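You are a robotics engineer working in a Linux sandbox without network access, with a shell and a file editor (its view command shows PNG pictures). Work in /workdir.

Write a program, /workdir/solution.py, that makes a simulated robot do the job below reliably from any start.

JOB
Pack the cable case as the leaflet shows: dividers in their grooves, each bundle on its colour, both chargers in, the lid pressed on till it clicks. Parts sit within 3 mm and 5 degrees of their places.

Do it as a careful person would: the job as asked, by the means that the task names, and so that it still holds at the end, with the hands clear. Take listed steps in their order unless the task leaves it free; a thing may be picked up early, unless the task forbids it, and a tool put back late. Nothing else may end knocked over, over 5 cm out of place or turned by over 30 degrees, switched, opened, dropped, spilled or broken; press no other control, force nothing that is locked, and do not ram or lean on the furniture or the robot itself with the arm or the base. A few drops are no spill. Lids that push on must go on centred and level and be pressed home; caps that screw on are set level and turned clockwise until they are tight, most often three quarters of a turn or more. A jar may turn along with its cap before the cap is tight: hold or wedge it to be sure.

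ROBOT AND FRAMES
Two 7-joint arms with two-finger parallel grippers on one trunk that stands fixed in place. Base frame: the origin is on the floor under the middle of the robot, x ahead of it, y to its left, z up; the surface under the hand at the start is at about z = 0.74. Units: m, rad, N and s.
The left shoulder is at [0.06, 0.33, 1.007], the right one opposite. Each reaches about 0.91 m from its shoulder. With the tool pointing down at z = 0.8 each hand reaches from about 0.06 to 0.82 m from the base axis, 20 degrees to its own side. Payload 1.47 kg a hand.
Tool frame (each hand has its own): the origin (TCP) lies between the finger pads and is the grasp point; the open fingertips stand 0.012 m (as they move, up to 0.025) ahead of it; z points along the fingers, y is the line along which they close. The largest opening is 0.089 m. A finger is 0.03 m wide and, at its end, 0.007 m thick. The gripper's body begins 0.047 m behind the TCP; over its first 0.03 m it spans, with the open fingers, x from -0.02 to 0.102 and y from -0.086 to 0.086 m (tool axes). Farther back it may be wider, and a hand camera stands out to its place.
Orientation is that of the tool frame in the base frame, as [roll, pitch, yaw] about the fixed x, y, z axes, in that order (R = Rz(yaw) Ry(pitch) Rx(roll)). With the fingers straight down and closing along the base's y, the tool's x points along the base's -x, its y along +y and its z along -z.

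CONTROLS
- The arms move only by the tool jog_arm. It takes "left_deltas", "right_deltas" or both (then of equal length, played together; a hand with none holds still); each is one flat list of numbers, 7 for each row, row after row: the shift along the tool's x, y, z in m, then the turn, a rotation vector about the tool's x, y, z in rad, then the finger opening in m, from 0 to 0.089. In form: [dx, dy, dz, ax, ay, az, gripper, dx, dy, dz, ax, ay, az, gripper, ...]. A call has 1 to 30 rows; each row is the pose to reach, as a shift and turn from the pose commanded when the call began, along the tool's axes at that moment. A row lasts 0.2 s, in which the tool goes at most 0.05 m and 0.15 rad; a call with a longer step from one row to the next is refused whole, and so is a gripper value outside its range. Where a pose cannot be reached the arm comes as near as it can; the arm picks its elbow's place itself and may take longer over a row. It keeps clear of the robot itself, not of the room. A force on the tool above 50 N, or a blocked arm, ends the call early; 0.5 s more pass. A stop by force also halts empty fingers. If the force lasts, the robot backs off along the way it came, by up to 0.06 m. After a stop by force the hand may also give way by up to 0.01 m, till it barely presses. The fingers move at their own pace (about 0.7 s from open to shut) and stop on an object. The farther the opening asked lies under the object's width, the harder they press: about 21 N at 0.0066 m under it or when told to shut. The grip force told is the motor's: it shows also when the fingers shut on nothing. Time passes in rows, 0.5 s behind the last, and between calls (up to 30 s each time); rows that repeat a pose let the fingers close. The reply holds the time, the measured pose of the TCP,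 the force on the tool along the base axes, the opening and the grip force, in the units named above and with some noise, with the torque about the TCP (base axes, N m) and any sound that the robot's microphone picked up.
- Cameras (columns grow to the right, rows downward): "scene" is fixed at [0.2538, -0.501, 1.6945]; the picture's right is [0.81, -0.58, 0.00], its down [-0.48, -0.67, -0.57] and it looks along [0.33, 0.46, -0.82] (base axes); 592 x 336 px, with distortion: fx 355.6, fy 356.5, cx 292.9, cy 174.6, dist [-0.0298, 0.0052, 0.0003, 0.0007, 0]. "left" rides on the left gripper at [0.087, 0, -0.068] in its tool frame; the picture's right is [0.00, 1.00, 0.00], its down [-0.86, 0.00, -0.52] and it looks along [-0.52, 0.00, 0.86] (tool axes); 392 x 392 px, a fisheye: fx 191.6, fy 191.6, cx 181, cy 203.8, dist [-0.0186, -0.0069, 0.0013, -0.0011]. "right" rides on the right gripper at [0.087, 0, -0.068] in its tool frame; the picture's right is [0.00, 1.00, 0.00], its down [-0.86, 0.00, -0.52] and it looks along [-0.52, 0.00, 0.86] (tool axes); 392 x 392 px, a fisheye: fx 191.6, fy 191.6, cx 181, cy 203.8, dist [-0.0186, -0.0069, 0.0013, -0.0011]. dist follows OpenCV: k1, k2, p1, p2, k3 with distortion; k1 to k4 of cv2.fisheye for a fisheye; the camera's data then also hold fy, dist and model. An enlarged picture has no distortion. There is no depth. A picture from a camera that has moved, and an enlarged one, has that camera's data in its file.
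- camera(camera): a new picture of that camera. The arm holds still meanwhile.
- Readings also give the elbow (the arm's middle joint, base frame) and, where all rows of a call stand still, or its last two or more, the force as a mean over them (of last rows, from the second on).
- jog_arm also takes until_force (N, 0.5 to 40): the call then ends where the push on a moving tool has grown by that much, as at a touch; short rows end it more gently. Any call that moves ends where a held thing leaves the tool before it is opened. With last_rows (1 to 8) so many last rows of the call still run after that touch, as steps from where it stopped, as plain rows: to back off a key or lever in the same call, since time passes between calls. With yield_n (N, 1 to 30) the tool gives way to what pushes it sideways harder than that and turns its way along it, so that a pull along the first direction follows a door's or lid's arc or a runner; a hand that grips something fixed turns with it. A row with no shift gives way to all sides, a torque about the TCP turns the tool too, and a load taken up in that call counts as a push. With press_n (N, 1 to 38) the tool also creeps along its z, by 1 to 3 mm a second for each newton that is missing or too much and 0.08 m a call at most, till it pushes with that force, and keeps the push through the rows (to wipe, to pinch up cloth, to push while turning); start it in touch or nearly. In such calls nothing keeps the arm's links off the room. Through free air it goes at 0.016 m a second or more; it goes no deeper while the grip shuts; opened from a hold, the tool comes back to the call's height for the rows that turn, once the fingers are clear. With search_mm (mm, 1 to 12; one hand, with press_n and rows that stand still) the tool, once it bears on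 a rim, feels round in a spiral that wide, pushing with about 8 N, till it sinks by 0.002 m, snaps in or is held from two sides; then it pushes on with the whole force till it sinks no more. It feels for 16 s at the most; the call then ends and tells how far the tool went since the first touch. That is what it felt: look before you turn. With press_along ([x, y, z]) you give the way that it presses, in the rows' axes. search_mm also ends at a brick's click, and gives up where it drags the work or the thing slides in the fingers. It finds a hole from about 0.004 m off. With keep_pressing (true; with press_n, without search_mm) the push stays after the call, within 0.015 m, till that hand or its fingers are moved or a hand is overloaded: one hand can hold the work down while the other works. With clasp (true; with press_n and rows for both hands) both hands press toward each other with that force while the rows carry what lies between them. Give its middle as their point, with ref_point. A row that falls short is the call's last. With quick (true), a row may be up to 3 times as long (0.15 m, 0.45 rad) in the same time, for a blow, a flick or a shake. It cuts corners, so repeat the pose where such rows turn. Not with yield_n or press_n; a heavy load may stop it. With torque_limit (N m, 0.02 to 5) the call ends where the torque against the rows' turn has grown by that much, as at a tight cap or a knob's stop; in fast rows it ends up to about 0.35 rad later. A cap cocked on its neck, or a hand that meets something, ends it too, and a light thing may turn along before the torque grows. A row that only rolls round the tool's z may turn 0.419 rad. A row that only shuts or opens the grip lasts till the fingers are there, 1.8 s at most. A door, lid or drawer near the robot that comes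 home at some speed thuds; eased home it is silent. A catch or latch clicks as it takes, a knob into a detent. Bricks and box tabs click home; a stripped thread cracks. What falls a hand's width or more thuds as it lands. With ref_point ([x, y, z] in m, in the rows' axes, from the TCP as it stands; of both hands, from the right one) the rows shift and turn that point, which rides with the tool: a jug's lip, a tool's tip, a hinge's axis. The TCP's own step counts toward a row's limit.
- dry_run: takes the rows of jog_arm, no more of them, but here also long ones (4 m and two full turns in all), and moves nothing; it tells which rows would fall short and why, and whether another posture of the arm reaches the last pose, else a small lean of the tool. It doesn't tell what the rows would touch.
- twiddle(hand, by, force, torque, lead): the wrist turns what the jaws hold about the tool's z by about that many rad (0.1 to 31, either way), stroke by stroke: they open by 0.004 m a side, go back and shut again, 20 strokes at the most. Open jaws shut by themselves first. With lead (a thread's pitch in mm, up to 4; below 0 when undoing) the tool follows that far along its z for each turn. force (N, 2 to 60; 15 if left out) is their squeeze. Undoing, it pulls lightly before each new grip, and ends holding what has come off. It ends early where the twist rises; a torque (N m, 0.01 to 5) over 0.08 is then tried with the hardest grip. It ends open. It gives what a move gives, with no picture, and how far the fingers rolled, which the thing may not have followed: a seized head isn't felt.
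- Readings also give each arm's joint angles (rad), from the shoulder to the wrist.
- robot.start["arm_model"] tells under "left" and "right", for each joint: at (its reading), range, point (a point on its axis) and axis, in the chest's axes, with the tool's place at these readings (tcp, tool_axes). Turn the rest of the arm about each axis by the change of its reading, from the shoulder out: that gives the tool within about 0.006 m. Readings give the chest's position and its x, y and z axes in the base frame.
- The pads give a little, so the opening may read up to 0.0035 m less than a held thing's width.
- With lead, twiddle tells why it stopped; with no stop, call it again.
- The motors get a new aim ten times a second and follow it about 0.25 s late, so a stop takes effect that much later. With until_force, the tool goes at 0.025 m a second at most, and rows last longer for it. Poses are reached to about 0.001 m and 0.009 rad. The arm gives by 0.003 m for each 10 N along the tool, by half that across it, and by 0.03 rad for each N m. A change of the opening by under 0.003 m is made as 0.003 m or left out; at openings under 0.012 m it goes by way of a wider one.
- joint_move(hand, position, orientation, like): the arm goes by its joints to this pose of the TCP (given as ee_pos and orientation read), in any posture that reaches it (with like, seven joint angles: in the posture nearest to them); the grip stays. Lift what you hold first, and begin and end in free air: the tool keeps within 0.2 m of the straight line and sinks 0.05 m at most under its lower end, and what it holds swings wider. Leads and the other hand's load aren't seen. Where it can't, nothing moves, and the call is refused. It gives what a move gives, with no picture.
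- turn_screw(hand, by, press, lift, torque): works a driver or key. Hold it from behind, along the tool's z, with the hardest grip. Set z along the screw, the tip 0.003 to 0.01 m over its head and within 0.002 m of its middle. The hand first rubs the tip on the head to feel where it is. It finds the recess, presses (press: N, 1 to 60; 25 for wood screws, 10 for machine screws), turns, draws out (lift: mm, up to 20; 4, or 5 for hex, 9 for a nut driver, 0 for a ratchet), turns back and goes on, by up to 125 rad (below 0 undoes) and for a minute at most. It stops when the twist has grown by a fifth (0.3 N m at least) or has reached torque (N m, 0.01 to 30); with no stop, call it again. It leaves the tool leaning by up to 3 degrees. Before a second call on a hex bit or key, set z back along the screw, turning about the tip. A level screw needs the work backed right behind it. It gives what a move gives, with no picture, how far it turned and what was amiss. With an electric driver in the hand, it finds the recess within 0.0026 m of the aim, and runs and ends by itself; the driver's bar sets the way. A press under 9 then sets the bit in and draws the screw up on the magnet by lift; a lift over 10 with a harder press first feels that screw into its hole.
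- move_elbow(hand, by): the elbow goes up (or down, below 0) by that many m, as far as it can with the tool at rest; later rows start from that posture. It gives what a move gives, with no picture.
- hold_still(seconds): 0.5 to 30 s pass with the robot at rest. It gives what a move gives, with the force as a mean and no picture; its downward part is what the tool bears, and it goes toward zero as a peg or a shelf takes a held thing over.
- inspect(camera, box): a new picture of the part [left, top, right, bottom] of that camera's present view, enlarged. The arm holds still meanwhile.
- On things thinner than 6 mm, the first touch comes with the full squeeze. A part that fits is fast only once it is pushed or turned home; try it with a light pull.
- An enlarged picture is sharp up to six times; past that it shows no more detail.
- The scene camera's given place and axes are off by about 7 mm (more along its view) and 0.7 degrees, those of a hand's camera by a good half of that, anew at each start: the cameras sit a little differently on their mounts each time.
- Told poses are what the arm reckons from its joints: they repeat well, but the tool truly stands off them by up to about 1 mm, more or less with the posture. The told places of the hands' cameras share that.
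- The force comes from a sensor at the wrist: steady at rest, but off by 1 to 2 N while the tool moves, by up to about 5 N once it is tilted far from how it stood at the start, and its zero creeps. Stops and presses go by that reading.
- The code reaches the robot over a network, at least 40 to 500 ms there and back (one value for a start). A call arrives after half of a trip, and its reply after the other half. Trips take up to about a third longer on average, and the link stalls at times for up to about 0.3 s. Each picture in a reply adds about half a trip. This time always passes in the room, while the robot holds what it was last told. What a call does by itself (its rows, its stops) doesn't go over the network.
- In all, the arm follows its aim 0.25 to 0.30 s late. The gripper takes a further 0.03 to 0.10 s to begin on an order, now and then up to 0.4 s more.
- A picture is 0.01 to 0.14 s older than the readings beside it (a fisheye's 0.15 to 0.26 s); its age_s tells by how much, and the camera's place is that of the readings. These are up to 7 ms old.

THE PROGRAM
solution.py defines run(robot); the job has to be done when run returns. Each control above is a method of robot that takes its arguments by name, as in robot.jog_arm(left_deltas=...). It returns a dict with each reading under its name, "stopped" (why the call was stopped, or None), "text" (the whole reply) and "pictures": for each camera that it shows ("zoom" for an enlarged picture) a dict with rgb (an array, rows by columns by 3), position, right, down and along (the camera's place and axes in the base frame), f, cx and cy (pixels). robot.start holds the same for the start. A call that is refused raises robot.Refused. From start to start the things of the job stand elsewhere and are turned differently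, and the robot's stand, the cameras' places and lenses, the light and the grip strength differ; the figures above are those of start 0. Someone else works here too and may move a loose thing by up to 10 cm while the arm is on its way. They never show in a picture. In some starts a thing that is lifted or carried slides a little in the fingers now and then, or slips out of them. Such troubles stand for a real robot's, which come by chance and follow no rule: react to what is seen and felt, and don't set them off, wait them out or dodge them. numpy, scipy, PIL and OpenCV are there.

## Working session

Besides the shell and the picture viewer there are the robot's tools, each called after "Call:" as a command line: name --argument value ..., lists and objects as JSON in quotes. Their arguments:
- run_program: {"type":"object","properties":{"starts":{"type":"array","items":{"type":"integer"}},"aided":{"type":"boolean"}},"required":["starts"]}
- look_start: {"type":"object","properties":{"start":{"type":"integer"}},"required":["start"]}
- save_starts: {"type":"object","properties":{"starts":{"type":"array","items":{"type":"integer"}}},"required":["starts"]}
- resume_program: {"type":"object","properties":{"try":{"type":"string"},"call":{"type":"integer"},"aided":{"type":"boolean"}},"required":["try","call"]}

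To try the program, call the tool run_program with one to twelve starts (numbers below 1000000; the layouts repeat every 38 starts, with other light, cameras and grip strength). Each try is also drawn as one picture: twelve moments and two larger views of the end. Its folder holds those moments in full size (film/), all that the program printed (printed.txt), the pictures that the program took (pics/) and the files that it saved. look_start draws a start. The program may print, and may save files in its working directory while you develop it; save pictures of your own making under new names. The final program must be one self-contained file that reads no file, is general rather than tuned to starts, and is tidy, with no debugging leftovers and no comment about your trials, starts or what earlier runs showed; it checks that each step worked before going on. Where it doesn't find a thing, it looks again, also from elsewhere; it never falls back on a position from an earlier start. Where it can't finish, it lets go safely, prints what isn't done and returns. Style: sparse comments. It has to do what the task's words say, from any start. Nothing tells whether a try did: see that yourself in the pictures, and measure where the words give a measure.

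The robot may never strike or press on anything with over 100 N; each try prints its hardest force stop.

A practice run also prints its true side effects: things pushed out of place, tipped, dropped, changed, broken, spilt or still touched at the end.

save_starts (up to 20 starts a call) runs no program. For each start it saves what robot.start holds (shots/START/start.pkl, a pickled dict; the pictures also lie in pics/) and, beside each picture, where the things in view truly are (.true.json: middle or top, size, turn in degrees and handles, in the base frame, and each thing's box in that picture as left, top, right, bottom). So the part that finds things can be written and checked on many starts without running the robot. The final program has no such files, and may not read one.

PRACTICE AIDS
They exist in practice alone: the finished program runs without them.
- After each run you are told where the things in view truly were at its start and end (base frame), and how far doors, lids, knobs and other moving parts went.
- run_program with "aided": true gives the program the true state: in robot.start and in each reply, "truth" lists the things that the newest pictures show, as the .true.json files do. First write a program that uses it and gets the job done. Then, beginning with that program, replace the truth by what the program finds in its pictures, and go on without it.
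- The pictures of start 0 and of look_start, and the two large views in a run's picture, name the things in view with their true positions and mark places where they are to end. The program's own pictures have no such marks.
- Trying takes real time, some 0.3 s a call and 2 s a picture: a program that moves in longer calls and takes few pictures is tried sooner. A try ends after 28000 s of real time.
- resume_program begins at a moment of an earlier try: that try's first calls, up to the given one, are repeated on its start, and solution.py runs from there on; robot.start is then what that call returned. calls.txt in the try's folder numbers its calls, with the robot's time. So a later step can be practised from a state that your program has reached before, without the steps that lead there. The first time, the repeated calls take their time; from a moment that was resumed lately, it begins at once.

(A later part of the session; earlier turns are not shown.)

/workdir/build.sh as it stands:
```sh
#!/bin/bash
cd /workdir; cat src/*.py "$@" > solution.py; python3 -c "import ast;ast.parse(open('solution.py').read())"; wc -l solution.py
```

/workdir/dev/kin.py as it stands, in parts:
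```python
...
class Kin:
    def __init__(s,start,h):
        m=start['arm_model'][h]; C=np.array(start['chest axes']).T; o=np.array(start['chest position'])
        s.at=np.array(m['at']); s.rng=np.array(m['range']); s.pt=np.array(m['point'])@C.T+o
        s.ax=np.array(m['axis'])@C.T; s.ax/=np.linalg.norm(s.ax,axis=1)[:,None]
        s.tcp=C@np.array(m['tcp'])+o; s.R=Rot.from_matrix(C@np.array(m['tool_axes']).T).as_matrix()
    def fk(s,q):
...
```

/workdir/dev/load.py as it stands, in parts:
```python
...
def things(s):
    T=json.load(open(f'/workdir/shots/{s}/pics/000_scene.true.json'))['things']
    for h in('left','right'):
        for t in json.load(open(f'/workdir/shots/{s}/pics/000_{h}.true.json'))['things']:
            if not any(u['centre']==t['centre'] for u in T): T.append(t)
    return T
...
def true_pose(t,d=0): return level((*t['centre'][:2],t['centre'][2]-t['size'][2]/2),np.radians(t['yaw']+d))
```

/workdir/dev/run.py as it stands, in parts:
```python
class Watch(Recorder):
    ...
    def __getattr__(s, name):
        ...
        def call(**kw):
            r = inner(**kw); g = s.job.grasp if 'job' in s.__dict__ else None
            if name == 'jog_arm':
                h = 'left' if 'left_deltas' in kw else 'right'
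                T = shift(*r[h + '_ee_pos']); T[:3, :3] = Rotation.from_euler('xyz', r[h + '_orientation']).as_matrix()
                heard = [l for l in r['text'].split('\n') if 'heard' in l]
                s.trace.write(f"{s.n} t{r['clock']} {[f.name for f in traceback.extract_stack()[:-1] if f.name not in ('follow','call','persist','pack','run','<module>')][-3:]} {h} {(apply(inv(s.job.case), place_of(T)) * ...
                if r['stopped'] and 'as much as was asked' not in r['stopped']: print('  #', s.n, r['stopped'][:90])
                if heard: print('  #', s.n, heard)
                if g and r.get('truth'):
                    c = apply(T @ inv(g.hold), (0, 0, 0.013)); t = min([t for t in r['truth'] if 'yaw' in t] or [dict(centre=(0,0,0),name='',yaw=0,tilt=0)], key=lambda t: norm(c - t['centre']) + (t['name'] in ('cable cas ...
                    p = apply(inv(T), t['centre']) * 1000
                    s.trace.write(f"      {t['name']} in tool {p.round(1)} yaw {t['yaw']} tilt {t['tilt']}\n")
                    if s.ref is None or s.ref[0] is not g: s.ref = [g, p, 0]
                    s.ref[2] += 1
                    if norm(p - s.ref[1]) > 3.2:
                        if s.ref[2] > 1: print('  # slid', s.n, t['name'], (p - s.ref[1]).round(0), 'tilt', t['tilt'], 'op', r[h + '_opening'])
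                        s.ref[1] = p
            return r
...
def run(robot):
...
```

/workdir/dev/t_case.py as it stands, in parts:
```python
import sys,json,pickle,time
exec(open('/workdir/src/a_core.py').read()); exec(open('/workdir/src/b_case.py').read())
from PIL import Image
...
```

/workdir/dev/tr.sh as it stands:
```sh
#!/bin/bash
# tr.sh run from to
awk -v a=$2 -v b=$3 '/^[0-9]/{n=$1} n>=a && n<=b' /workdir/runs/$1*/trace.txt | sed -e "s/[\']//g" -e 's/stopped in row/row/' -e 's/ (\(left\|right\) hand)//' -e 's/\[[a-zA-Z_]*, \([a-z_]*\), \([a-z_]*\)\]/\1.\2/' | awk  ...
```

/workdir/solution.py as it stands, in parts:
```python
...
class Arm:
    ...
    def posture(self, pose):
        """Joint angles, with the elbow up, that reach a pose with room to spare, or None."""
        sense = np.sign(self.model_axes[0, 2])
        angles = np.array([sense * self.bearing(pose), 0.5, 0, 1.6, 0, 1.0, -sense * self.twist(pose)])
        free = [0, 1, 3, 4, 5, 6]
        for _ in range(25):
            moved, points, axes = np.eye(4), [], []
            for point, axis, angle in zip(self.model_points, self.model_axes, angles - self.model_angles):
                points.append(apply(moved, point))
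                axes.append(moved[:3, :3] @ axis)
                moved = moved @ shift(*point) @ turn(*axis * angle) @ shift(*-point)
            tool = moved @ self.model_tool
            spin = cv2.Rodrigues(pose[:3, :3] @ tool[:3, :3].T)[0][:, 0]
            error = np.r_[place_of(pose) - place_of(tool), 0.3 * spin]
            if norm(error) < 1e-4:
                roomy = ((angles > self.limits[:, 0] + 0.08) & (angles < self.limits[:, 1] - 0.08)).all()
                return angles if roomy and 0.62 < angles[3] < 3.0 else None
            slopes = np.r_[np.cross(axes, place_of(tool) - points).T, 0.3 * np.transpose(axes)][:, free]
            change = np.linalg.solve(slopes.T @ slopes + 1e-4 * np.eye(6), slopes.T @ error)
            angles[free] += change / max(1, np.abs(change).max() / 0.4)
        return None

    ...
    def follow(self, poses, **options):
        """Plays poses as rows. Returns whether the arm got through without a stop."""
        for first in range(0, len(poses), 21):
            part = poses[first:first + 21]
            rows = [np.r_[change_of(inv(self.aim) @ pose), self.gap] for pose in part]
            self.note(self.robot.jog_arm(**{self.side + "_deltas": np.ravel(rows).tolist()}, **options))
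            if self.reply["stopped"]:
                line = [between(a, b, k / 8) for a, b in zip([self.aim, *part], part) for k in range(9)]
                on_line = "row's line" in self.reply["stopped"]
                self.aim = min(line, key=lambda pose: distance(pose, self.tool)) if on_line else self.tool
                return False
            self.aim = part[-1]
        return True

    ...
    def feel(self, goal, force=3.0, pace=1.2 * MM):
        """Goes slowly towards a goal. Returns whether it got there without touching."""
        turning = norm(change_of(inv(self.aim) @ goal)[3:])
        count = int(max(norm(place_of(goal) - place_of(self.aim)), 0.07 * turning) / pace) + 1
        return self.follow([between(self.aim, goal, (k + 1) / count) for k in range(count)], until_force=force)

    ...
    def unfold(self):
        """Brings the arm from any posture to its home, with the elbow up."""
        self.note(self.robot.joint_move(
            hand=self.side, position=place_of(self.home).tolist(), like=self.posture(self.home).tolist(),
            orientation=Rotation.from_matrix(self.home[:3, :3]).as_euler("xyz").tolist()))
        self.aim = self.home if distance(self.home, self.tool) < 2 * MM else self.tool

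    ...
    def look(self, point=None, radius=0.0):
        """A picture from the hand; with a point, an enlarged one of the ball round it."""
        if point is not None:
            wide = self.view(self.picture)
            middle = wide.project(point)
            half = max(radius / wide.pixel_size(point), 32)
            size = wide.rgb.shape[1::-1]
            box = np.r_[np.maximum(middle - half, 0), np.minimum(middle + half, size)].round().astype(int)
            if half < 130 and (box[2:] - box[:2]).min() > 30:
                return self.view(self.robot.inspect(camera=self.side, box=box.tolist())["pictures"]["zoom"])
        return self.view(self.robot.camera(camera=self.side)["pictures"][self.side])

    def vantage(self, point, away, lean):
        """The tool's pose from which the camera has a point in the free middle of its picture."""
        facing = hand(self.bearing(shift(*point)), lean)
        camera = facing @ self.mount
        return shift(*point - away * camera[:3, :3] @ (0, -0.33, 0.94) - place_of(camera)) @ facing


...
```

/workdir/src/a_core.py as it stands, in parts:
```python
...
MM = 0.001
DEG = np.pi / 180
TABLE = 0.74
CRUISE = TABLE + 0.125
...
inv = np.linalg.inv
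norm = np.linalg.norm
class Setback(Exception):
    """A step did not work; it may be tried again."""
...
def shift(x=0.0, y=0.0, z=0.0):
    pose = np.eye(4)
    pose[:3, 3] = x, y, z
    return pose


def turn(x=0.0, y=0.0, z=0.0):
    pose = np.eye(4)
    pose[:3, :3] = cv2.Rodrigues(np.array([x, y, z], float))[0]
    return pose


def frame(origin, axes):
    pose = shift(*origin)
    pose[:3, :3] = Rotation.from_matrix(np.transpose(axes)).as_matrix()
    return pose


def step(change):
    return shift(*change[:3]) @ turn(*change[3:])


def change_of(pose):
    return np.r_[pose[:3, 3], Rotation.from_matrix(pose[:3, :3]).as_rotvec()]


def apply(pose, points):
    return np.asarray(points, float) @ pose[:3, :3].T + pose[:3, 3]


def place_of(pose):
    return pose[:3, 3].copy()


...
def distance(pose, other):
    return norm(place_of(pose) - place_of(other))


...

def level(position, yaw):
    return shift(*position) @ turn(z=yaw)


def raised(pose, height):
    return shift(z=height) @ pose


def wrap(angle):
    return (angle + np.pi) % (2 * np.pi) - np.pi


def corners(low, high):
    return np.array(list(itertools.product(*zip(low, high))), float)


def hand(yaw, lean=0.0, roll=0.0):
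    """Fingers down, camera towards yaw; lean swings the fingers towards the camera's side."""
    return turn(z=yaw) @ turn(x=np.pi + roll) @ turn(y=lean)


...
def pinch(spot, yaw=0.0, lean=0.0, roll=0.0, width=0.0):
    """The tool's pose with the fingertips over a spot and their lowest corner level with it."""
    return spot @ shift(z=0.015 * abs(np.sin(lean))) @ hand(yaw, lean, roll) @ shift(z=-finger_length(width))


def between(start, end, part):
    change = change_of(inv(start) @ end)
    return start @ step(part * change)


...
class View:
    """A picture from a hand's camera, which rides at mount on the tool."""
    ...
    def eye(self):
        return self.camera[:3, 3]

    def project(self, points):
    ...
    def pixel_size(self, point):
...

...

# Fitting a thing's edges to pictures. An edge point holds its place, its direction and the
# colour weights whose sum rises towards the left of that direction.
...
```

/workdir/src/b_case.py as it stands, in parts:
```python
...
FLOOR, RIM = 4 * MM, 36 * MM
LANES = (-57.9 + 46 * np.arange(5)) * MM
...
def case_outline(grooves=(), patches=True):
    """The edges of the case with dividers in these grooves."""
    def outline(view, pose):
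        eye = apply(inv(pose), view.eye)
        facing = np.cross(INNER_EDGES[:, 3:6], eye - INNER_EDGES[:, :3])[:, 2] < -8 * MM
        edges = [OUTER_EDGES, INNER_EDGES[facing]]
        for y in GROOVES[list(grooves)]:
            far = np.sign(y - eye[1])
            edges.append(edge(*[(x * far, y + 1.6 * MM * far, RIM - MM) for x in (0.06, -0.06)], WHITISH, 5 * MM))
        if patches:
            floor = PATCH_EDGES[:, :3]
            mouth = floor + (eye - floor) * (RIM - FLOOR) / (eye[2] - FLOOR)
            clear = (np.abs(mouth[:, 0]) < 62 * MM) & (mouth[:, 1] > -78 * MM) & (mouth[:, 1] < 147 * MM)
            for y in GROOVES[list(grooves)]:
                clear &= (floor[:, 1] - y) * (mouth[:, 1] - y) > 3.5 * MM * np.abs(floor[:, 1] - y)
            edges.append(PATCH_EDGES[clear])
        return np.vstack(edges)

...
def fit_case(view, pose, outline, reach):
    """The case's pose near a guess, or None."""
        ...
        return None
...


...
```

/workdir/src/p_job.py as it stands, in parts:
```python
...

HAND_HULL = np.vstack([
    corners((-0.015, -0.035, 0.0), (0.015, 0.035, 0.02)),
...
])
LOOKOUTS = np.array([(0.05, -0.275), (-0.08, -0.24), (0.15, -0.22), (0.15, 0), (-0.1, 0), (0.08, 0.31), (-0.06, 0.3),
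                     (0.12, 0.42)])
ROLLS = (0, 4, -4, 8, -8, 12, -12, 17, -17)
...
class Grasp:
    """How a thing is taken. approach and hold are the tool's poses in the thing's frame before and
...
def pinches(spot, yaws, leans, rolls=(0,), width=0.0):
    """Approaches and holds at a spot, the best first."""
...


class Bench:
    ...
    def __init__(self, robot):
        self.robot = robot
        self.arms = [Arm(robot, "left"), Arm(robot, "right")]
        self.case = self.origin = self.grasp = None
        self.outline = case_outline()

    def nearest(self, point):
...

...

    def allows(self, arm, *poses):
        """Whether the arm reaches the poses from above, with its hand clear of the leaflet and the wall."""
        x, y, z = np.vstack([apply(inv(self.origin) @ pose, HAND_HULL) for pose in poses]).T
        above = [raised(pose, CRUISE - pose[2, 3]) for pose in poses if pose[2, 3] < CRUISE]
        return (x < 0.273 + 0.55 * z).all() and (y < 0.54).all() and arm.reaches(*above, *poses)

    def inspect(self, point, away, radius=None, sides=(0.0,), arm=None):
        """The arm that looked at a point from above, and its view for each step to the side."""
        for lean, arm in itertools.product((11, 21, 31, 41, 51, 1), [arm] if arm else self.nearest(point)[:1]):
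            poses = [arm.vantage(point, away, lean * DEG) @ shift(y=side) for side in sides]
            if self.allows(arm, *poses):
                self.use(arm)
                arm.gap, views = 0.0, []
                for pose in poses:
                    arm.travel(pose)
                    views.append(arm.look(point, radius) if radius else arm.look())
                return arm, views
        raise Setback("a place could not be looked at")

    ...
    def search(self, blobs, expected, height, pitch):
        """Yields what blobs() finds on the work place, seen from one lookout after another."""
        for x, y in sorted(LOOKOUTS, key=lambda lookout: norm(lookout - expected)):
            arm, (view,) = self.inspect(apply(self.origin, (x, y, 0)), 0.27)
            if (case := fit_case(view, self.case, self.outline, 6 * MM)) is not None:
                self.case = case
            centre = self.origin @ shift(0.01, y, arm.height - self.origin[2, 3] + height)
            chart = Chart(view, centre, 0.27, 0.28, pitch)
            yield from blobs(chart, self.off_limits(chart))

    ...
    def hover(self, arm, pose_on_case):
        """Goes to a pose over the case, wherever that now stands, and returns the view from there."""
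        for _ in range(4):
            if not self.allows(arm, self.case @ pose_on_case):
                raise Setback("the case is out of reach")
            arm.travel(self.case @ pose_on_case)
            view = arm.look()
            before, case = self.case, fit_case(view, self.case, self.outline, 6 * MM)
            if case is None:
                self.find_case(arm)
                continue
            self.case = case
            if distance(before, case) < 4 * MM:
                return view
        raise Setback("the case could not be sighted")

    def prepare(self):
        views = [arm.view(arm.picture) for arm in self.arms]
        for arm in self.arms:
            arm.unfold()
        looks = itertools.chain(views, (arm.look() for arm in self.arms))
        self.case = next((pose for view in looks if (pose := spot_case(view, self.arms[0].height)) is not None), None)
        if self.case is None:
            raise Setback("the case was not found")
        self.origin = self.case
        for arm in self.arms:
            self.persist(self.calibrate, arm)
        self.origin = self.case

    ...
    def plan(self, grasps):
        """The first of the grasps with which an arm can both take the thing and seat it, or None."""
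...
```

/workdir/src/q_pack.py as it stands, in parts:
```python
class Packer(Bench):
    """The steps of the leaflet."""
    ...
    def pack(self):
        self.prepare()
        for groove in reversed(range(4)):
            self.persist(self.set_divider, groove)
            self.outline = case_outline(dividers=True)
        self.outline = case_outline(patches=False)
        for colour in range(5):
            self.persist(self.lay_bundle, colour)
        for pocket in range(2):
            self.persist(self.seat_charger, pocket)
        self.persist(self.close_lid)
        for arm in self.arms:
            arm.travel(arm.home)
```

```bash
cd /workdir && python3 - <<'E'
s=open('src/b_case.py').read()
s=s.replace("y + 1.6 * MM * far, RIM - MM)","y + 1.9 * MM * far, RIM)")
open('src/b_case.py','w').write(s)
E
cat > src/m_arm.py <<'E'


# The arms.

SCATTER = np.array([0.7 * MM] * 3 + [0.0055] * 3)
HAND_HULL = np.vstack([
    corners((-0.015, -0.035, 0.0), (0.015, 0.035, 0.02)),
    corners((-0.02, -0.086, -0.077), (0.04, 0.086, -0.047)),
    corners((0.04, -0.035, -0.09), (0.11, 0.035, -0.047)),
    corners((-0.06, -0.06, -0.27), (0.06, 0.06, -0.15)),
])


class Arm:
    def __init__(self, robot, side, has_room):
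        self.robot, self.side, self.has_room = robot, side, has_room
        start, model = robot.start, robot.start["arm_model"][side]
        chest = frame(start["chest position"], start["chest axes"])
        self.model_angles, self.limits = np.array(model["at"]), np.array(model["range"])
        self.model_points = apply(chest, model["point"])
        self.model_axes = np.array([chest[:3, :3] @ axis / norm(axis) for axis in model["axis"]])
        self.model_tool = chest @ frame(model["tcp"], model["tool_axes"])
        self.shoulder = self.model_points[0]
        self.note(start)
        self.aim, self.gap = self.tool, min(self.opening, 0.089)
        self.picture = start["pictures"][side]
        camera = frame(self.picture["position"], [self.picture[axis] for axis in ("right", "down", "along")])
        self.mount = self.told_mount = inv(self.tool) @ camera
        self.height = TABLE + 8 * MM
        self.home = shift(self.shoulder[0] + 0.27, self.shoulder[1], TABLE + 0.24) @ hand(0)

    def note(self, reply):
        self.reply = reply
        self.tool = shift(*reply[self.side + "_ee_pos"])
        self.tool[:3, :3] = Rotation.from_euler("xyz", reply[self.side + "_orientation"]).as_matrix()
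        self.opening, self.squeeze = reply[self.side + "_opening"], reply[self.side + "_grip_force"]
        self.angles, self.support = np.array(reply[self.side + "_joint angles"]), reply[self.side + "_force"][2]

    def bearing(self, pose):
        x, y, _ = place_of(pose) - self.shoulder
        return np.arctan2(y, x)

    def links(self, angles):
        """The tool's pose at these joint angles, a point on each joint's axis and the axes."""
        moved, points, axes = np.eye(4), [], []
        for point, axis, angle in zip(self.model_points, self.model_axes, angles - self.model_angles):
            points.append(apply(moved, point))
            axes.append(moved[:3, :3] @ axis)
            moved = moved @ shift(*point) @ turn(*axis * angle) @ shift(*-point)
        return moved @ self.model_tool, np.array(points), np.array(axes)

    def is_clear(self, angles):
        tool, points, axes = self.links(angles)
        return self.has_room(np.vstack([apply(tool, HAND_HULL), points[3] + np.outer((-0.135, 0.135), axes[3])]))

    def posture(self, pose):
        """Joint angles, with the elbow up, that reach a pose with room to spare, or None."""
        sense, bearing = np.sign(self.model_axes[0, 2]), self.bearing(pose)
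        twist = wrap(np.arctan2(pose[0, 1], -pose[1, 1]) - bearing)
        angles, free = np.array([sense * bearing, 0.5, 0, 1.6, 0, 1.0, -sense * twist]), [0, 1, 3, 4, 5, 6]
        for _ in range(25):
            tool, points, axes = self.links(angles)
            spin = cv2.Rodrigues(pose[:3, :3] @ tool[:3, :3].T)[0][:, 0]
            error = np.r_[place_of(pose) - place_of(tool), 0.3 * spin]
            if norm(error) < 1e-4:
                roomy = ((angles > self.limits[:, 0] + 0.08) & (angles < self.limits[:, 1] - 0.08)).all()
                return angles if roomy and 0.62 < angles[3] < 3.0 and self.is_clear(angles) else None
            slopes = np.r_[np.cross(axes, place_of(tool) - points).T, 0.3 * axes.T][:, free]
            change = np.linalg.solve(slopes.T @ slopes + 1e-4 * np.eye(6), slopes.T @ error)
            angles[free] += change / max(1, np.abs(change).max() / 0.4)
        return None

    def reaches(self, *poses):
        """Whether the arm can come down to each of the poses from its travelling height."""
        for pose in poses:
            low = self.posture(pose)
            high = None if low is None else self.posture(aloft(pose))
            if high is None or np.abs(high - low).max() > 1.0:
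                return False
        return True

    def follow(self, poses, **options):
        """Plays poses as rows. Returns whether the arm got through without a stop."""
        for first in range(0, len(poses), 21):
            part = poses[first:first + 21]
            rows = [np.r_[change_of(inv(self.aim) @ pose), self.gap] for pose in part]
            self.note(self.robot.jog_arm(**{self.side + "_deltas": np.ravel(rows).tolist()}, **options))
            if self.reply["stopped"]:
                line = [between(a, b, k / 8) for a, b in zip([self.aim, *part], part) for k in range(9)]
                on_line = "row's line" in self.reply["stopped"]
                self.aim = min(line, key=lambda pose: distance(pose, self.tool)) if on_line else self.tool
                return False
            self.arrive(part[-1], 12 * MM)
        return True

    def arrive(self, goal, tolerance):
        reached = not self.reply["stopped"] and distance(goal, self.tool) < tolerance
        self.aim = goal if reached else self.tool
        if not reached:
            raise Setback(f"the {self.side} arm {self.reply['stopped'] or 'fell short'}")

    def move(self, *goals, pace=0.04):
        """Moves straight through free air and comes to rest."""
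        poses = [self.aim]
        for goal in goals:
            start, turning = poses[-1], norm(change_of(inv(poses[-1]) @ goal)[3:])
            even = np.linspace(0, 1, int(1.35 * max(distance(start, goal) / pace, turning / 0.13)) + 2)[1:]
            poses += [between(start, goal, part) for part in even - 0.3 * np.sin(2 * np.pi * even) / (2 * np.pi)]
        self.follow(poses[1:] + poses[-1:])
        self.arrive(self.aim, 4 * MM)
        error = change_of(inv(self.aim) @ self.tool)
        self.aim = self.aim @ step(error - np.clip(error, -SCATTER, SCATTER))

    def swing(self, goal):
        """Goes by the joints to a pose in free air, with the elbow up."""
        if (angles := self.posture(goal)) is None:
            raise Setback(f"the {self.side} arm has no way there")
        self.note(self.robot.joint_move(hand=self.side, position=place_of(goal).tolist(), like=angles.tolist(),
                                        orientation=Rotation.from_matrix(goal[:3, :3]).as_euler("xyz").tolist()))
        self.arrive(goal, 4 * MM)

    def travel(self, goal):
        """Goes up to a safe height, across and down; where the way is not clear it leads through half reach."""
        def drawn_in(pose):
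            return shift(*self.shoulder[:2], CRUISE + 0.05) @ turn(z=self.bearing(pose)) @ shift(0.48) @ hand(0)

        change = change_of(inv(self.aim) @ goal)
        if norm((place_of(goal) - place_of(self.aim))[:2]) < 0.02 and norm(change[3:]) < 0.2:
            return self.move(goal)
        if self.aim[2, 3] < CRUISE - 0.005:
            self.move(aloft(self.aim))
        if (angles := self.posture(aloft(goal))) is not None:
            way = np.linspace(self.angles, angles, 12)[1:-1]
            if not all(self.is_clear(part) and self.links(part)[0][2, 3] > CRUISE - 0.025 for part in way):
                self.swing(drawn_in(self.aim))
                self.swing(drawn_in(goal))
        self.swing(aloft(goal))
        return self.move(goal)

    def feel(self, goal, force=3.0, pace=1.2 * MM):
        """Goes slowly towards a goal. Returns whether it got there without touching."""
        turning = norm(change_of(inv(self.aim) @ goal)[3:])
        count = int(max(distance(goal, self.aim), 0.07 * turning) / pace) + 1
        return self.follow([between(self.aim, goal, (k + 1) / count) for k in range(count)], until_force=force)

    def grip(self, gap):
        self.gap = gap
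        self.follow([self.aim])

    def rise(self, height, pace=0.015):
        self.move(raised(self.aim, height), pace=pace)

    def view(self, picture):
        return View(picture, self.tool, self.opening, self.mount)

    def look(self, point=None, radius=0.0):
        """A picture from the hand; with a point, an enlarged one of the ball round it."""
        if point is not None:
            wide = self.view(self.picture)
            middle = wide.project(point)
            half = max(radius / wide.pixel_size(point), 32)
            size = wide.rgb.shape[1::-1]
            box = np.r_[np.maximum(middle - half, 0), np.minimum(middle + half, size)].round().astype(int)
            if half < 130 and (box[2:] - box[:2]).min() > 30:
                return self.view(self.robot.inspect(camera=self.side, box=box.tolist())["pictures"]["zoom"])
        return self.view(self.robot.camera(camera=self.side)["pictures"][self.side])

    def vantage(self, point, away, lean):
        """The tool's pose from which the camera has a point in the free middle of its picture."""
        facing = hand(self.bearing(shift(*point)), lean)
        camera = facing @ self.mount
        return shift(*point - away * camera[:3, :3] @ (0, -0.33, 0.94) - place_of(camera)) @ facing
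E
python3 - <<'E'
s=open('/workdir/src/a_core.py').read()
s=s.replace('''def wrap(angle):''','''def aloft(pose):
    return raised(pose, max(CRUISE - pose[2, 3], 0))


def wrap(angle):''')
open('/workdir/src/a_core.py','w').write(s)
s=open('/workdir/src/p_job.py').read()
a=s.index('HAND_HULL'); b=s.index('LOOKOUTS')
s=s[:a]+s[b:]
s=s.replace('''self.arms = [Arm(robot, "left"), Arm(robot, "right")]''','''self.arms = [Arm(robot, side, self.has_room) for side in ("left", "right")]''')
a=s.index('    def allows('); b=s.index('    def inspect(')
s=s[:a]+'''    def has_room(self, points):
        """Whether points are clear of the leaflet and the wall."""
        if self.origin is None:
            return True
        x, y, z = apply(inv(self.origin), points).T
        return (x < 0.273 + 0.55 * z).all() and (y < 0.54).all()

'''+s[b:]
import re
s=re.sub(r'self\.allows\(arm, ','arm.reaches(',s)
s=s.replace("arm.unfold()","arm.swing(arm.home)")
s=s.replace('''            if (case := fit_case(view, self.case, self.outline, 6 * MM)) is not None:
                self.case = case
            centre''','''            centre''')
s=s.replace("before, case = self.case, fit_case(view, self.case, self.outline, 6 * MM)","before, case = self.case, fit_case(view, self.case, self.outline, 7 * MM)")
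s=s.replace("self.case = self.origin = self.grasp = None","self.case = self.origin = self.grasp = self.gap = None")
open('/workdir/src/p_job.py','w').write(s)
s=open('/workdir/src/q_pack.py').read()
s=s.replace("case_outline(dividers=True)","case_outline(range(groove, 4))").replace("case_outline(patches=False)","case_outline(range(4), patches=False)")
open('/workdir/src/q_pack.py','w').write(s)
s=open('/workdir/dev/run.py').read()
s=s.replace("if name == 'jog_arm':\n                h = 'left' if 'left_deltas' in kw else 'right'","if name in ('jog_arm', 'joint_move'):\n                h = kw.get('hand') or ('left' if 'left_deltas' in kw else 'right')")
s=s.replace("                if heard: print","                extra = [l for l in r['text'].split('\\n') if l.split(':')[0] not in r and 'heard' not in l and 'stopped' not in l]\n                if extra: s.trace.write(f'      X {extra}\\n')\n                if heard: print")
open('/workdir/dev/run.py','w').write(s)
E
cat > /tmp/t5.py <<'E'
exec(open('/workdir/dev/load.py').read())
class Fake:
    Refused=KeyError
    def __init__(s,k): s.start=pickle.load(open(f'/workdir/shots/{k}/start.pkl','rb'))
def setup(k):
    job=Packer(Fake(k)); T=things(k); c=[t for t in T if t['name']=='cable case'][0]
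    job.case=job.origin=level((*c['centre'][:2],0.748),0); return job,T
if __name__=='__main__':
  for k in range(38):
    job,T=setup(k); out=[]
    for x,y in LOOKOUTS:
        p=apply(job.origin,(x,y,0)); arm=job.nearest(p)[0]
        out.append(next((str(l//10) for l in (11,21,31,41,51,1) if arm.reaches(arm.vantage(p,0.27,l*DEG))),'-'))
    o=[]
    for t in T:
        if t['name']=='cable bundle':
            P=true_pose(t); G=[]
            for lean in np.array([30, 25, 35, 20, 40]) * DEG:
                hold = pinch(shift(-0.0537 + 0.015 * np.cos(lean), 0, 0.0175), 0, lean); G.append(Grasp(P,hold,hold,shift(0,LANES[2],FLOOR)))
            g=job.plan(G); o.append(g.arm.side[0] if g else 'A')
    print(k,job.case[:2,3],''.join(out),''.join(o),[a.posture(a.home) is not None for a in job.arms],end=' | ' if k%2==0 else '\n')
E
python3 /tmp/t5.py
```

```text
0 [ 0.54 -0.01] 11111111 lAlll [True, True] | 1 [0.55 0.04] 11111111 lllAl [True, True]
2 [ 0.54 -0.01] 11111111 lAArl [True, True] | 3 [ 0.54 -0.06] 11111111 lllAl [True, True]
4 [0.55 0.04] 11111111 lAAAl [True, True] | 5 [ 0.54 -0.01] 11111111 lllrl [True, True]
6 [0.59 0.04] 11111111 lAAll [True, True] | 7 [0.55 0.04] 11111111 lllAl [True, True]
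8 [0.59 0.04] 11111111 llAAl [True, True] | 9 [ 0.54 -0.01] 11111111 lllrl [True, True]
10 [0.59 0.04] 11111111 llAll [True, True] | 11 [ 0.59 -0.06] 11111111 lAlll [True, True]
12 [0.55 0.09] 11111111 llAll [True, True] | 13 [ 0.54 -0.01] 11111111 lllrA [True, True]
14 [0.55 0.09] 11111111 lllll [True, True] | 15 [ 0.54 -0.06] 11111111 AAllA [True, True]
16 [0.59 0.09] 11111111 lAlAl [True, True] | 17 [ 0.54 -0.01] 11111111 lAArl [True, True]
18 [ 0.59 -0.06] 11111111 lllll [True, True] | 19 [0.55 0.04] 11111111 lAAll [True, True]
20 [0.55 0.09] 11111111 lAlll [True, True] | 21 [ 0.59 -0.06] 11111111 lAlll [True, True]
22 [ 0.54 -0.01] 11111111 lllll [True, True] | 23 [0.55 0.09] 11111111 llAll [True, True]
24 [0.59 0.04] 11111111 Allll [True, True] | 25 [ 0.54 -0.01] 11111111 AAlrl [True, True]
26 [0.55 0.04] 11111111 AAAll [True, True] | 27 [ 0.59 -0.01] 11111111 lAlrA [True, True]
28 [0.55 0.09] 11111111 llAll [True, True] | 29 [ 0.54 -0.01] 11111111 llAll [True, True]
30 [ 0.59 -0.06] 11111111 llAll [True, True] | 31 [ 0.55 -0.06] 11111111 lAlll [True, True]
32 [ 0.54 -0.06] 11111111 lAAll [True, True] | 33 [ 0.59 -0.06] 11111111 lAArl [True, True]
34 [0.55 0.09] 11111111 lAlAl [True, True] | 35 [0.55 0.19] 11111111 lAAll [True, True]
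36 [0.55 0.04] 11111111 llAll [True, True] | 37 [ 0.59 -0.01] 11111111 llArl [True, True]
```

```bash
cd /workdir && cat > /tmp/t6.py <<'E'
exec(open('/tmp/t5.py').read().split("if __name__")[0])
from collections import Counter
C=Counter(); bad=[]
for k in range(38):
    job,T=setup(k)
    for t in T:
        if t['name']=='cable bundle':
            P=true_pose(t); G=[]
            for lean in np.array([30, 25, 35, 20, 40]) * DEG:
                hold = pinch(shift(-0.0537 + 0.015 * np.cos(lean), 0, 0.0175), 0, lean); G.append(Grasp(P,hold,hold,shift(0,LANES[2],FLOOR)))
            g=job.plan(G)
            if g: C['ok']+=1; continue
            a=job.arms[0]; why='far'
            if any(a.posture(P@g.hold) is not None and a.posture(aloft(P@g.hold)) is not None for g in G): why='jump'
            else:
                hr=a.has_room; a.has_room=lambda p:hr(p[:-2])
                if any(a.reaches(P@g.hold) for g in G): why='elbow'
                a.has_room=hr
            C[why]+=1
            holds = list(pinches(shift(0.0055, 0, 0.007), (0, np.pi), (0, 10, 20, 30), ROLLS))
            places=[job.origin @ shift(-0.15, 0, TABLE - 0.748) @ turn(z=np.pi / 2+y*DEG) for y in (0,180,25,-25,155,-155)]
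            places=[p for p in places if job.plan([Grasp(p,g.hold,g.hold,g.seat) for g in G])]
            if not job.plan(Grasp(P,ap,h,inv(job.case)@p) for ap,h in holds for p in places): bad.append((k,t['centre'],t['yaw'],len(places)))
print(C,bad)
E
python3 /tmp/t6.py; ./build.sh dev/rec.py dev/run.py
```

```text
Counter({'ok': 139, 'far': 51}) []
1393 solution.py
```

Call:
run_program --starts '[14,3,15,35]' --aided true

```text
start 14: the program ran to its end; ended at 913 s after 585 calls; force stops 0; side effects: cc lid is still touched; picture: runs/027_start14/film.png
truly, at the start (base frame, m): case divider middle [0.51, -0.19, 0.766], turned -90.0 degrees; case divider middle [0.546, -0.19, 0.766], turned -90.0 degrees; case divider middle [0.582, -0.19, 0.766], turned -90.0 degrees; case divider middle [0.618, -0.19, 0.766], turned -90.0 degrees; cable bundle middle [0.716, 0.371, 0.761], turned 3.0 degrees; cable bundle middle [0.668, 0.44, 0.761], turned 7.0 degrees; cable bundle middle [0.538, 0.414, 0.761], turned -14.0 degrees; cable bundle middle [0.555, 0.293, 0.761], turned -169.0 degrees; cable bundle middle [0.716, 0.302, 0.761], turned 0.0 degrees; travel charger middle [0.756, -0.114, 0.759], turned 53.0 degrees; travel charger middle [0.775, -0.232, 0.759], turned -175.0 degrees; case lid middle [0.718, 0.09, 0.762], turned -90.0 degrees; cable case middle [0.545, 0.09, 0.766], turned -90.0 degrees; green work board middle [0.628, 0.09, 0.75], turned -90.0 degrees; orange t-shirt middle [0.537, -0.435, 0.767], its own corners (two of the hem, then the upper outer ends) [[0.528, -0.474, 0.746], [0.546, -0.488, 0.745], [0.628, -0.442, 0.746], [0.458, -0.531, 0.745]], the middle of its top edge [0.488, -0.431, 0.745], 25% lying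 open; laundry basket middle [0.55, -0.442, 0.76], turned -90.0 degrees
truly, at the end (base frame, m): case divider middle [0.549, 0.197, 0.8], turned 179.0 degrees; case divider middle [0.548, 0.151, 0.8], turned 179.0 degrees; case divider middle [0.547, 0.105, 0.8], turned 179.0 degrees; case divider middle [0.547, 0.059, 0.8], turned 179.0 degrees; cable bundle middle [0.55, 0.22, 0.798], turned -2.0 degrees; cable bundle middle [0.548, 0.174, 0.797], turned 0.0 degrees; cable bundle middle [0.546, 0.128, 0.797], turned 1.0 degrees; cable bundle middle [0.548, 0.083, 0.797], turned 0.0 degrees; cable bundle middle [0.545, 0.038, 0.797], turned -1.0 degrees; travel charger middle [0.514, -0.022, 0.795], turned -91.0 degrees; travel charger middle [0.577, -0.023, 0.795], turned 89.0 degrees; case lid middle [0.547, 0.094, 0.823], turned -91.0 degrees; cable case middle [0.547, 0.094, 0.798], turned -91.0 degrees; green work board middle [0.628, 0.09, 0.75], turned -90.0 degrees; orange t-shirt middle [0.537, -0.435, 0.767], its own corners (two of the hem, then the upper outer ends) [[0.528, -0.474, 0.746], [0.546, -0.488, 0.745], [0.628, -0.442, 0.746], [0.458, -0.531, 0.745]], the middle of its top edge [0.488, -0.431, 0.745], 25% lying open; laundry basket middle [0.55, -0.442, 0.76], turned -90.0 degrees
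lay_bundle: it found no way there; nothing moved
lay_bundle: it found no way there; nothing moved
lay_bundle: it found no way there; nothing moved
seat_charger: the right arm fell short
seat_charger: the right arm fell short
seat_charger: the right arm fell short
  # 583 ['heard: snap']
close_lid: the left arm fell short
GAVE UP the left arm fell short
probes 1a3a1a1b111131311
12: div(0,0,33,0,t0)!! div(0,0,33,0,t0)!! div(0,0,33,0,t0)!! div(1,0,33,0,t0)!! bun(1,0,33,-1,t0)!! bun(0,0,32,1,t0)!! bun(-2,0,32,2,t1)!! bun(1,1,32,1,t0)!! bun(-1,2,32,0,t0)!! cha(0,0,32,0,t0)!! cha(1,0,32,0,t0)!! lid(0,0,32,0,t0)!!

start 3: the program ran to its end; ended at 492 s after 357 calls; force stops 0; side effects: none; picture: runs/027_start3/film.png
truly, at the start (base frame, m): case divider middle [0.51, -0.34, 0.766], turned -90.0 degrees; case divider middle [0.546, -0.34, 0.766], turned -90.0 degrees; case divider middle [0.582, -0.34, 0.766], turned -90.0 degrees; case divider middle [0.618, -0.34, 0.766], turned -90.0 degrees; cable bundle middle [0.716, 0.221, 0.761], turned 3.0 degrees; cable bundle middle [0.705, 0.29, 0.761], turned -2.0 degrees; cable bundle middle [0.601, 0.319, 0.757], turned 73.0 degrees; cable bundle middle [0.523, 0.162, 0.761], turned 151.0 degrees; cable bundle middle [0.684, 0.152, 0.761], turned -4.0 degrees; travel charger middle [0.668, -0.272, 0.759], turned -103.0 degrees; travel charger middle [0.688, -0.403, 0.759], turned -94.0 degrees; case lid middle [0.718, -0.06, 0.762], turned -90.0 degrees; cable case middle [0.544, -0.06, 0.766], turned -90.0 degrees; green work board middle [0.628, -0.06, 0.75], turned -90.0 degrees
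truly, at the end (base frame, m): case divider middle [0.549, -0.003, 0.767], turned 180.0 degrees; case divider middle [0.549, 0.043, 0.767], turned 180.0 degrees; case divider middle [0.549, -0.049, 0.767], turned 180.0 degrees; case divider middle [0.549, -0.095, 0.767], turned 180.0 degrees; cable bundle middle [0.716, 0.221, 0.761], turned 3.0 degrees; cable bundle middle [0.705, 0.29, 0.761], turned -2.0 degrees; cable bundle middle [0.601, 0.319, 0.757], turned 73.0 degrees; cable bundle middle [0.396, -0.058, 0.753], turned 89.0 degrees; cable bundle middle [0.548, -0.117, 0.765], turned -2.0 degrees; travel charger middle [0.668, -0.272, 0.759], turned -103.0 degrees; travel charger middle [0.688, -0.403, 0.759], turned -94.0 degrees; case lid middle [0.718, -0.06, 0.762], turned -90.0 degrees; cable case middle [0.548, -0.06, 0.766], turned -90.0 degrees; green work board middle [0.628, -0.06, 0.75], turned -90.0 degrees
lay_bundle: it found no way there; nothing moved
lay_bundle: it found no way there; nothing moved
lay_bundle: it found no way there; nothing moved
lay_bundle: it found no way there; nothing moved
GAVE UP it found no way there; nothing moved
probes 1a1a1a1a1
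5: div(1,0,0,0,t0) div(1,0,0,0,t0) div(1,0,0,0,t0) div(1,0,0,0,t0) bun(0,1,0,-2,t0)

start 15: the program ran to its end; ended at 539 s after 332 calls; force stops 0; side effects: none; picture: runs/027_start15/film.png
truly, at the start (base frame, m): case divider middle [0.51, -0.34, 0.766], turned -90.0 degrees; case divider middle [0.546, -0.34, 0.766], turned -90.0 degrees; case divider middle [0.582, -0.34, 0.766], turned -90.0 degrees; case divider middle [0.618, -0.34, 0.766], turned -90.0 degrees; cable bundle middle [0.564, 0.317, 0.76], turned -172.0 degrees; cable bundle middle [0.701, 0.324, 0.758], turned -140.0 degrees; cable bundle middle [0.556, 0.26, 0.761], turned 6.0 degrees; cable bundle middle [0.561, 0.175, 0.761], turned -5.0 degrees; cable bundle middle [0.721, 0.183, 0.761], turned 125.0 degrees; travel charger middle [0.716, -0.277, 0.759], turned 176.0 degrees; travel charger middle [0.701, -0.387, 0.759], turned 33.0 degrees; case lid middle [0.718, -0.06, 0.762], turned -90.0 degrees; cable case middle [0.544, -0.06, 0.766], turned -90.0 degrees; green work board middle [0.628, -0.06, 0.75], turned -90.0 degrees
truly, at the end (base frame, m): case divider middle [0.547, -0.003, 0.767], turned 180.0 degrees; case divider middle [0.547, 0.043, 0.767], turned 180.0 degrees; case divider middle [0.546, -0.095, 0.767], turned 180.0 degrees; case divider middle [0.547, -0.049, 0.767], turned 180.0 degrees; cable bundle middle [0.564, 0.317, 0.76], turned -172.0 degrees; cable bundle middle [0.701, 0.324, 0.757], turned -139.0 degrees; cable bundle middle [0.556, 0.26, 0.761], turned 6.0 degrees; cable bundle middle [0.561, 0.175, 0.761], turned -5.0 degrees; cable bundle middle [0.394, -0.057, 0.753], turned 88.0 degrees; travel charger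 middle [0.716, -0.277, 0.759], turned 176.0 degrees; travel charger middle [0.701, -0.387, 0.759], turned 33.0 degrees; case lid middle [0.718, -0.06, 0.762], turned -90.0 degrees; cable case middle [0.546, -0.06, 0.766], turned -90.0 degrees; green work board middle [0.628, -0.06, 0.75], turned -90.0 degrees
lay_bundle: it found no way there; nothing moved
lay_bundle: it found no way there; nothing moved
lay_bundle: it found no way there; nothing moved
lay_bundle: it found no way there; nothing moved
GAVE UP it found no way there; nothing moved
probes 1a1a1a1a
4: div(1,0,0,0,t0) div(1,0,0,0,t0) div(0,0,0,0,t0) div(1,0,0,0,t0)

start 35: the program ran to its end; ended at 232 s after 138 calls; force stops 0; side effects: none; picture: runs/027_start35/film.png
truly, at the start (base frame, m): case divider middle [0.51, -0.09, 0.766], turned -90.0 degrees; case divider middle [0.546, -0.09, 0.766], turned -90.0 degrees; case divider middle [0.582, -0.09, 0.766], turned -90.0 degrees; case divider middle [0.618, -0.09, 0.766], turned -90.0 degrees; cable bundle middle [0.716, 0.471, 0.761], turned 3.0 degrees; cable bundle middle [0.654, 0.564, 0.758], turned -38.0 degrees; cable bundle middle [0.519, 0.575, 0.757], turned -149.0 degrees; cable bundle middle [0.563, 0.389, 0.761], turned -6.0 degrees; cable bundle middle [0.716, 0.402, 0.761], turned 0.0 degrees; travel charger middle [0.758, -0.063, 0.759], turned 37.0 degrees; travel charger middle [0.684, -0.145, 0.759], turned 134.0 degrees; case lid middle [0.718, 0.19, 0.762], turned -90.0 degrees; cable case middle [0.545, 0.19, 0.766], turned -90.0 degrees; orange t-shirt middle [0.537, -0.335, 0.767], its own corners (two of the hem, then the upper outer ends) [[0.528, -0.374, 0.746], [0.546, -0.388, 0.745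], [0.628, -0.342, 0.746], [0.458, -0.431, 0.745]], the middle of its top edge [0.489, -0.331, 0.745], 25% lying open; laundry basket middle [0.55, -0.342, 0.76], turned -90.0 degrees; green work board middle [0.628, 0.19, 0.75], turned -90.0 degrees
truly, at the end (base frame, m): case divider middle [0.546, 0.293, 0.767], turned -180.0 degrees; case divider middle [0.546, -0.091, 0.766], turned -90.0 degrees; case divider middle [0.582, -0.09, 0.766], turned -90.0 degrees; case divider middle [0.618, -0.09, 0.766], turned -90.0 degrees; cable bundle middle [0.716, 0.471, 0.761], turned 3.0 degrees; cable bundle middle [0.654, 0.564, 0.758], turned -38.0 degrees; cable bundle middle [0.519, 0.575, 0.757], turned -149.0 degrees; cable bundle middle [0.563, 0.389, 0.761], turned -6.0 degrees; cable bundle middle [0.716, 0.402, 0.761], turned 0.0 degrees; travel charger middle [0.758, -0.063, 0.759], turned 37.0 degrees; travel charger middle [0.684, -0.145, 0.759], turned 134.0 degrees; case lid middle [0.718, 0.19, 0.762], turned -90.0 degrees; orange t-shirt middle [0.537, -0.335, 0.767], its own corners (two of the hem, then the upper outer ends) [[0.528, -0.374, 0.746], [0.546, -0.388, 0.745], [0.628, -0.342, 0.746], [0.458, -0.431, 0.745]], the middle of its top edge [0.489, -0.331, 0.745], 25% lying open; laundry basket middle [0.55, -0.342, 0.76], turned -90.0 degrees; blue flannel middle [0.757, -0.29, 0.762], its own corners [[0.772, -0.32, 0.743], [0.748, -0.405, 0.752], [0.817, -0.352, 0.743], [0.736, -0.197, 0.745]], 26% lying open; cable case middle [0.545, 0.19, 0.766], turned -90.0 degrees
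set_divider: the case is out of reach
set_divider: the case is out of reach
set_divider: the case is out of reach
set_divider: the case is out of reach
GAVE UP the case is out of reach
probes 1a
1: div(1,0,0,0,t0)
```

```bash
cd /workdir && grep -h " X " runs/027*/trace.txt | sed 's/[0-9.]\+/N/g' | sort | uniq -c | sort -rn | head -12 | cut -c1-400; grep -n -B3 -A1 "efused" runs/027_start15/calls.txt | head -20; dev/tr.sh 027_start15 168 182 | cut -c1-150; dev/tr.sh 027_start14 574 585 | cut -c1-190
```

```text
168 t282.4 travel.move right [-214.8 -271.1 232.4] F[0.3, 0.0, 0.6] el-0.33,0.0 op0.0 g22.8 
169 t286.2 travel.swing left [169.6 247.2 116.1] F[-0.1, 0.3, 0.2] el0.27,-0.0 op0.0 g23.2 
170 t287.6 travel.move left [169.9 247.3 73.7] F[-0.1, 0.5, 0.2] el0.27,-0.0 op0.038 g0.2 
172 t289.3 take.move left [169.6 247.6 58.7] F[0.0, 0.5, 0.1] el0.27,-0.0 op0.038 g0.0 
173 t292.4 take.feel left [170.4 247.5 33.4] F[0.2, 0.4, 0.3] el0.27,-0.0 op0.038 g0.0 
174 t293.6 take.grip left [170.4 247.4 33.5] F[0.1, 0.3, 0.6] el0.27,-0.0 op0.0244 g28.0 
175 t295.9 take.move left [169.6 247.4 79.2] F[0.0, 0.3, 0.0] el0.27,-0.0 op0.0244 g28.3 | bundle [-2.7 -0.6 21.1] yaw 124.0 tilt 2
176 t297.3 travel.move left [169.8 247.3 116.7] F[0.2, 0.5, 0.0] el0.27,-0.0 op0.0244 g27.7 | bundle [-2.5 -0.7 20.6] yaw 124.0 tilt 2
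177 t299.3 travel.swing left [-151. 5.3 117.1] F[0.5, 0.5, 0.1] el0.24,-0.0 op0.0244 g28.1 | bundle [-2.2 -0.7 21. ] yaw 89.0 tilt 2
178 t301.0 travel.move left [-151.4 4.4 44.3] F[-0.2, 0.6, 0.0] el0.21,-0.0 op0.0244 g28.5 | bundle [-2.3 -0.3 21.2] yaw 89.0 tilt 2
179 t304.9 set_aside.feel left [-150.7 3.9 26.2] F[0.2, 0.5, 0.7] el0.20,-0.0 op0.0244 g27.8 row 16: TOUCH | bundle [-2.8 -1. 21.1] yaw 89.0 tilt 2
180 t306.1 release.grip left [-150.8 3.9 26.2] F[0.1, 0.3, 0.5] el0.20,-0.0 op0.038 g0.0 | bundle [-2.8 -0.9 21.1] yaw 89.0 tilt 0
181 t308.1 rise.move left [-151. 4.1 76.5] F[0.2, 0.4, 0.1] el0.22,-0.0 op0.038 g0.0 
182 t309.6 travel.move left [-151.1 4.7 117.5] F[0.3, 0.5, 0.1] el0.24,-0.0 op0.038 g0.0 

575 t897.3 travel.move left [170.2 3. 117.1] F[0.2, 0.2, -2.8] el0.26,0.1 op0.016 g28.1 | lid [-0.1 -0.3 26.3] yaw -90.0 tilt 0
576 t899.2 travel.swing left [ 0.1 4.2 118.1] F[0.1, -0.4, -3.2] el0.28,0.1 op0.016 g27.9 | lid [-0.1 -0.4 26.3] yaw -91.0 tilt 0
577 t900.3 travel.move left [ 0.5 4.2 102.1] F[0.2, 0.3, -3.2] el0.28,0.1 op0.016 g28.1 | lid [-0.1 0. 26.3] yaw -91.0 tilt 0
579 t902.4 probe.move left [ 4.9 0.9 87.8] F[0.4, 0.1, -3.1] el0.27,0.0 op0.016 g27.3 | lid [-0.8 -0.2 25.8] yaw -91.0 tilt 3
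580 t904.7 probe.feel left [ 5.1 0.5 78.8] F[0.6, -0.2, -3.1] el0.27,0.0 op0.016 g27.7 | lid [-0.2 -0. 25.9] yaw -91.0 tilt 3 | probe 1
581 t906.0 probe.move left [ 1.5 4.4 79. ] F[0.7, -0.6, -2.9] el0.27,0.0 op0.016 g28.0 | lid [-0.3 -0.5 26.1] yaw -91.0 tilt 3
582 t908.1 probe.feel left [-1. 5.6 71.7] F[0.5, -0.7, -3.1] el0.27,0.0 op0.016 g28.0 | lid [-0.4 0.2 25.8] yaw -91.0 tilt 0 | probe 1
583 t911.0 close_lid.feel left [ 2.8 4.3 68.4] F[-5.3, 2.5, 22.6] el0.27,0.0 op0.016 g27.9 [heard: snap] | lid [ 0. 0.3 25.6] yaw -91.0 tilt 0
584 t912.4 travel.move left [ -0.3 5.6 101.1] F[0.0, 0.2, -9.3] el0.28,0.0 op0.016 g27.4 
```

```bash
cd /workdir && awk '/recover/{print $1}' runs/027_start14/trace.txt | tr '\n' ' '; echo; dev/tr.sh 027_start14 420 430 | cut -c1-170; sed -n 180,190p runs/027_start15/calls.txt; grep -n "close_lid.*feel" runs/025_start5/trace.txt | tail -1; cat > /tmp/t7.py <<'E'
exec(open('/tmp/t5.py').read().split("if __name__")[0])
job,T=setup(15); a=job.arms[0]
p=apply(job.origin,(-0.15,0,0.005))
for l in (11,21,31,41):
    for s in (0.045,-0.045):
        P=a.vantage(p,0.175,l*DEG)@shift(y=s); print(l,place_of(P),a.posture(P),a.posture(aloft(P)))
E
python3 /tmp/t7.py
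```

```text
208 209 210 211 212 233 234 235 236 237 258 259 260 261 262 469 470 471 472 473 493 494 495 496 497 517 518 519 520 521 584 

420 t656.5 travel.swing right [ 165.4 -278.5 117.1] F[0.6, -0.2, 0.0] el-0.29,0.0 op0.0 g23.4 
421 t657.6 travel.move right [ 165.2 -278.2 106.1] F[0.2, -0.3, 0.0] el-0.29,0.0 op0.0 g22.7 
423 t659.0 travel.move right [ 165.1 -278.5 117.1] F[0.3, -0.2, -0.2] el-0.29,0.0 op0.0 g23.3 
424 t660.1 travel.swing right [ 138. -191.9 117.3] F[-0.6, 0.4, -0.8] el-0.26,0.0 op0.0 g22.4 
425 t661.2 travel.move right [ 137.9 -192.8 106.4] F[0.2, 0.0, 0.0] el-0.26,0.0 op0.0 g22.1 
427 t662.7 travel.move right [ 137.8 -192.2 116.7] F[0.2, -0.1, -0.2] el-0.26,0.0 op0.0456 g0.0 
428 t664.7 travel.swing right [ 214.7 -206.7 116.5] F[0.1, 0.1, -0.2] el-0.24,-0.0 op0.0456 g0.1 
429 t666.0 travel.move right [ 214.2 -206.8 78.8] F[0.4, 0.1, 0.0] el-0.24,-0.0 op0.0456 g0.0 
180 306.1 s jog_arm
181 308.1 s jog_arm
182 309.6 s jog_arm
183 313.3 s joint_move
184 315.4 s joint_move
185 317.4 s joint_move
186 318.6 s jog_arm
187 320.5 s joint_move
188 321.7 s jog_arm
189 322.0 s inspect
190 323.4 s jog_arm
388:369 t612.4 ['MAIN', 'close_lid', 'feel'] right [ 4.6 -2.5 68.3] F[-5.6, -3.9, 22.6] el-0.26,0.2 op0.016 g27.9  ['heard: snap']
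11 [ 0.31 -0.04  0.84] [ 0.97  0.02  0.    2.48 -0.05  0.46  0.14] [ 0.97 -0.03  0.    2.46 -0.04  0.52  0.14]
11 [0.38 0.02 0.84] [ 0.76  0.02  0.    2.48  0.05  0.46 -0.14] [ 0.76 -0.03  0.    2.46  0.04  0.52 -0.14]
21 [ 0.31 -0.03  0.83] [ 0.94 -0.03  0.    2.68 -0.23  0.13  0.3 ] [ 0.96 -0.13  0.    2.66 -0.15  0.25  0.23]
21 [0.37 0.03 0.83] [ 0.78 -0.03  0.    2.68  0.23  0.13 -0.3 ] [ 0.76 -0.13  0.    2.66  0.15  0.25 -0.23]
31 [ 0.3  -0.02  0.82] [ 1.14  0.05  0.    2.81  0.54 -0.28 -0.28] [ 0.84 -0.17  0.    2.78 -0.77 -0.02  0.75]
31 [0.37 0.04 0.82] [ 0.58  0.05  0.    2.81 -0.54 -0.28  0.28] [ 0.89 -0.17  0.    2.78  0.77 -0.02 -0.74]
41 [ 0.29 -0.01  0.8 ] [ 1.09  0.25  0.    2.91  0.23 -0.74  0.01] [ 1.18 -0.11  0.    2.93  0.52 -0.43 -0.24]
41 [0.36 0.05 0.8 ] [ 0.63  0.25  0.    2.91 -0.23 -0.74 -0.01] [ 0.54 -0.11  0.    2.93 -0.52 -0.43  0.24]
```

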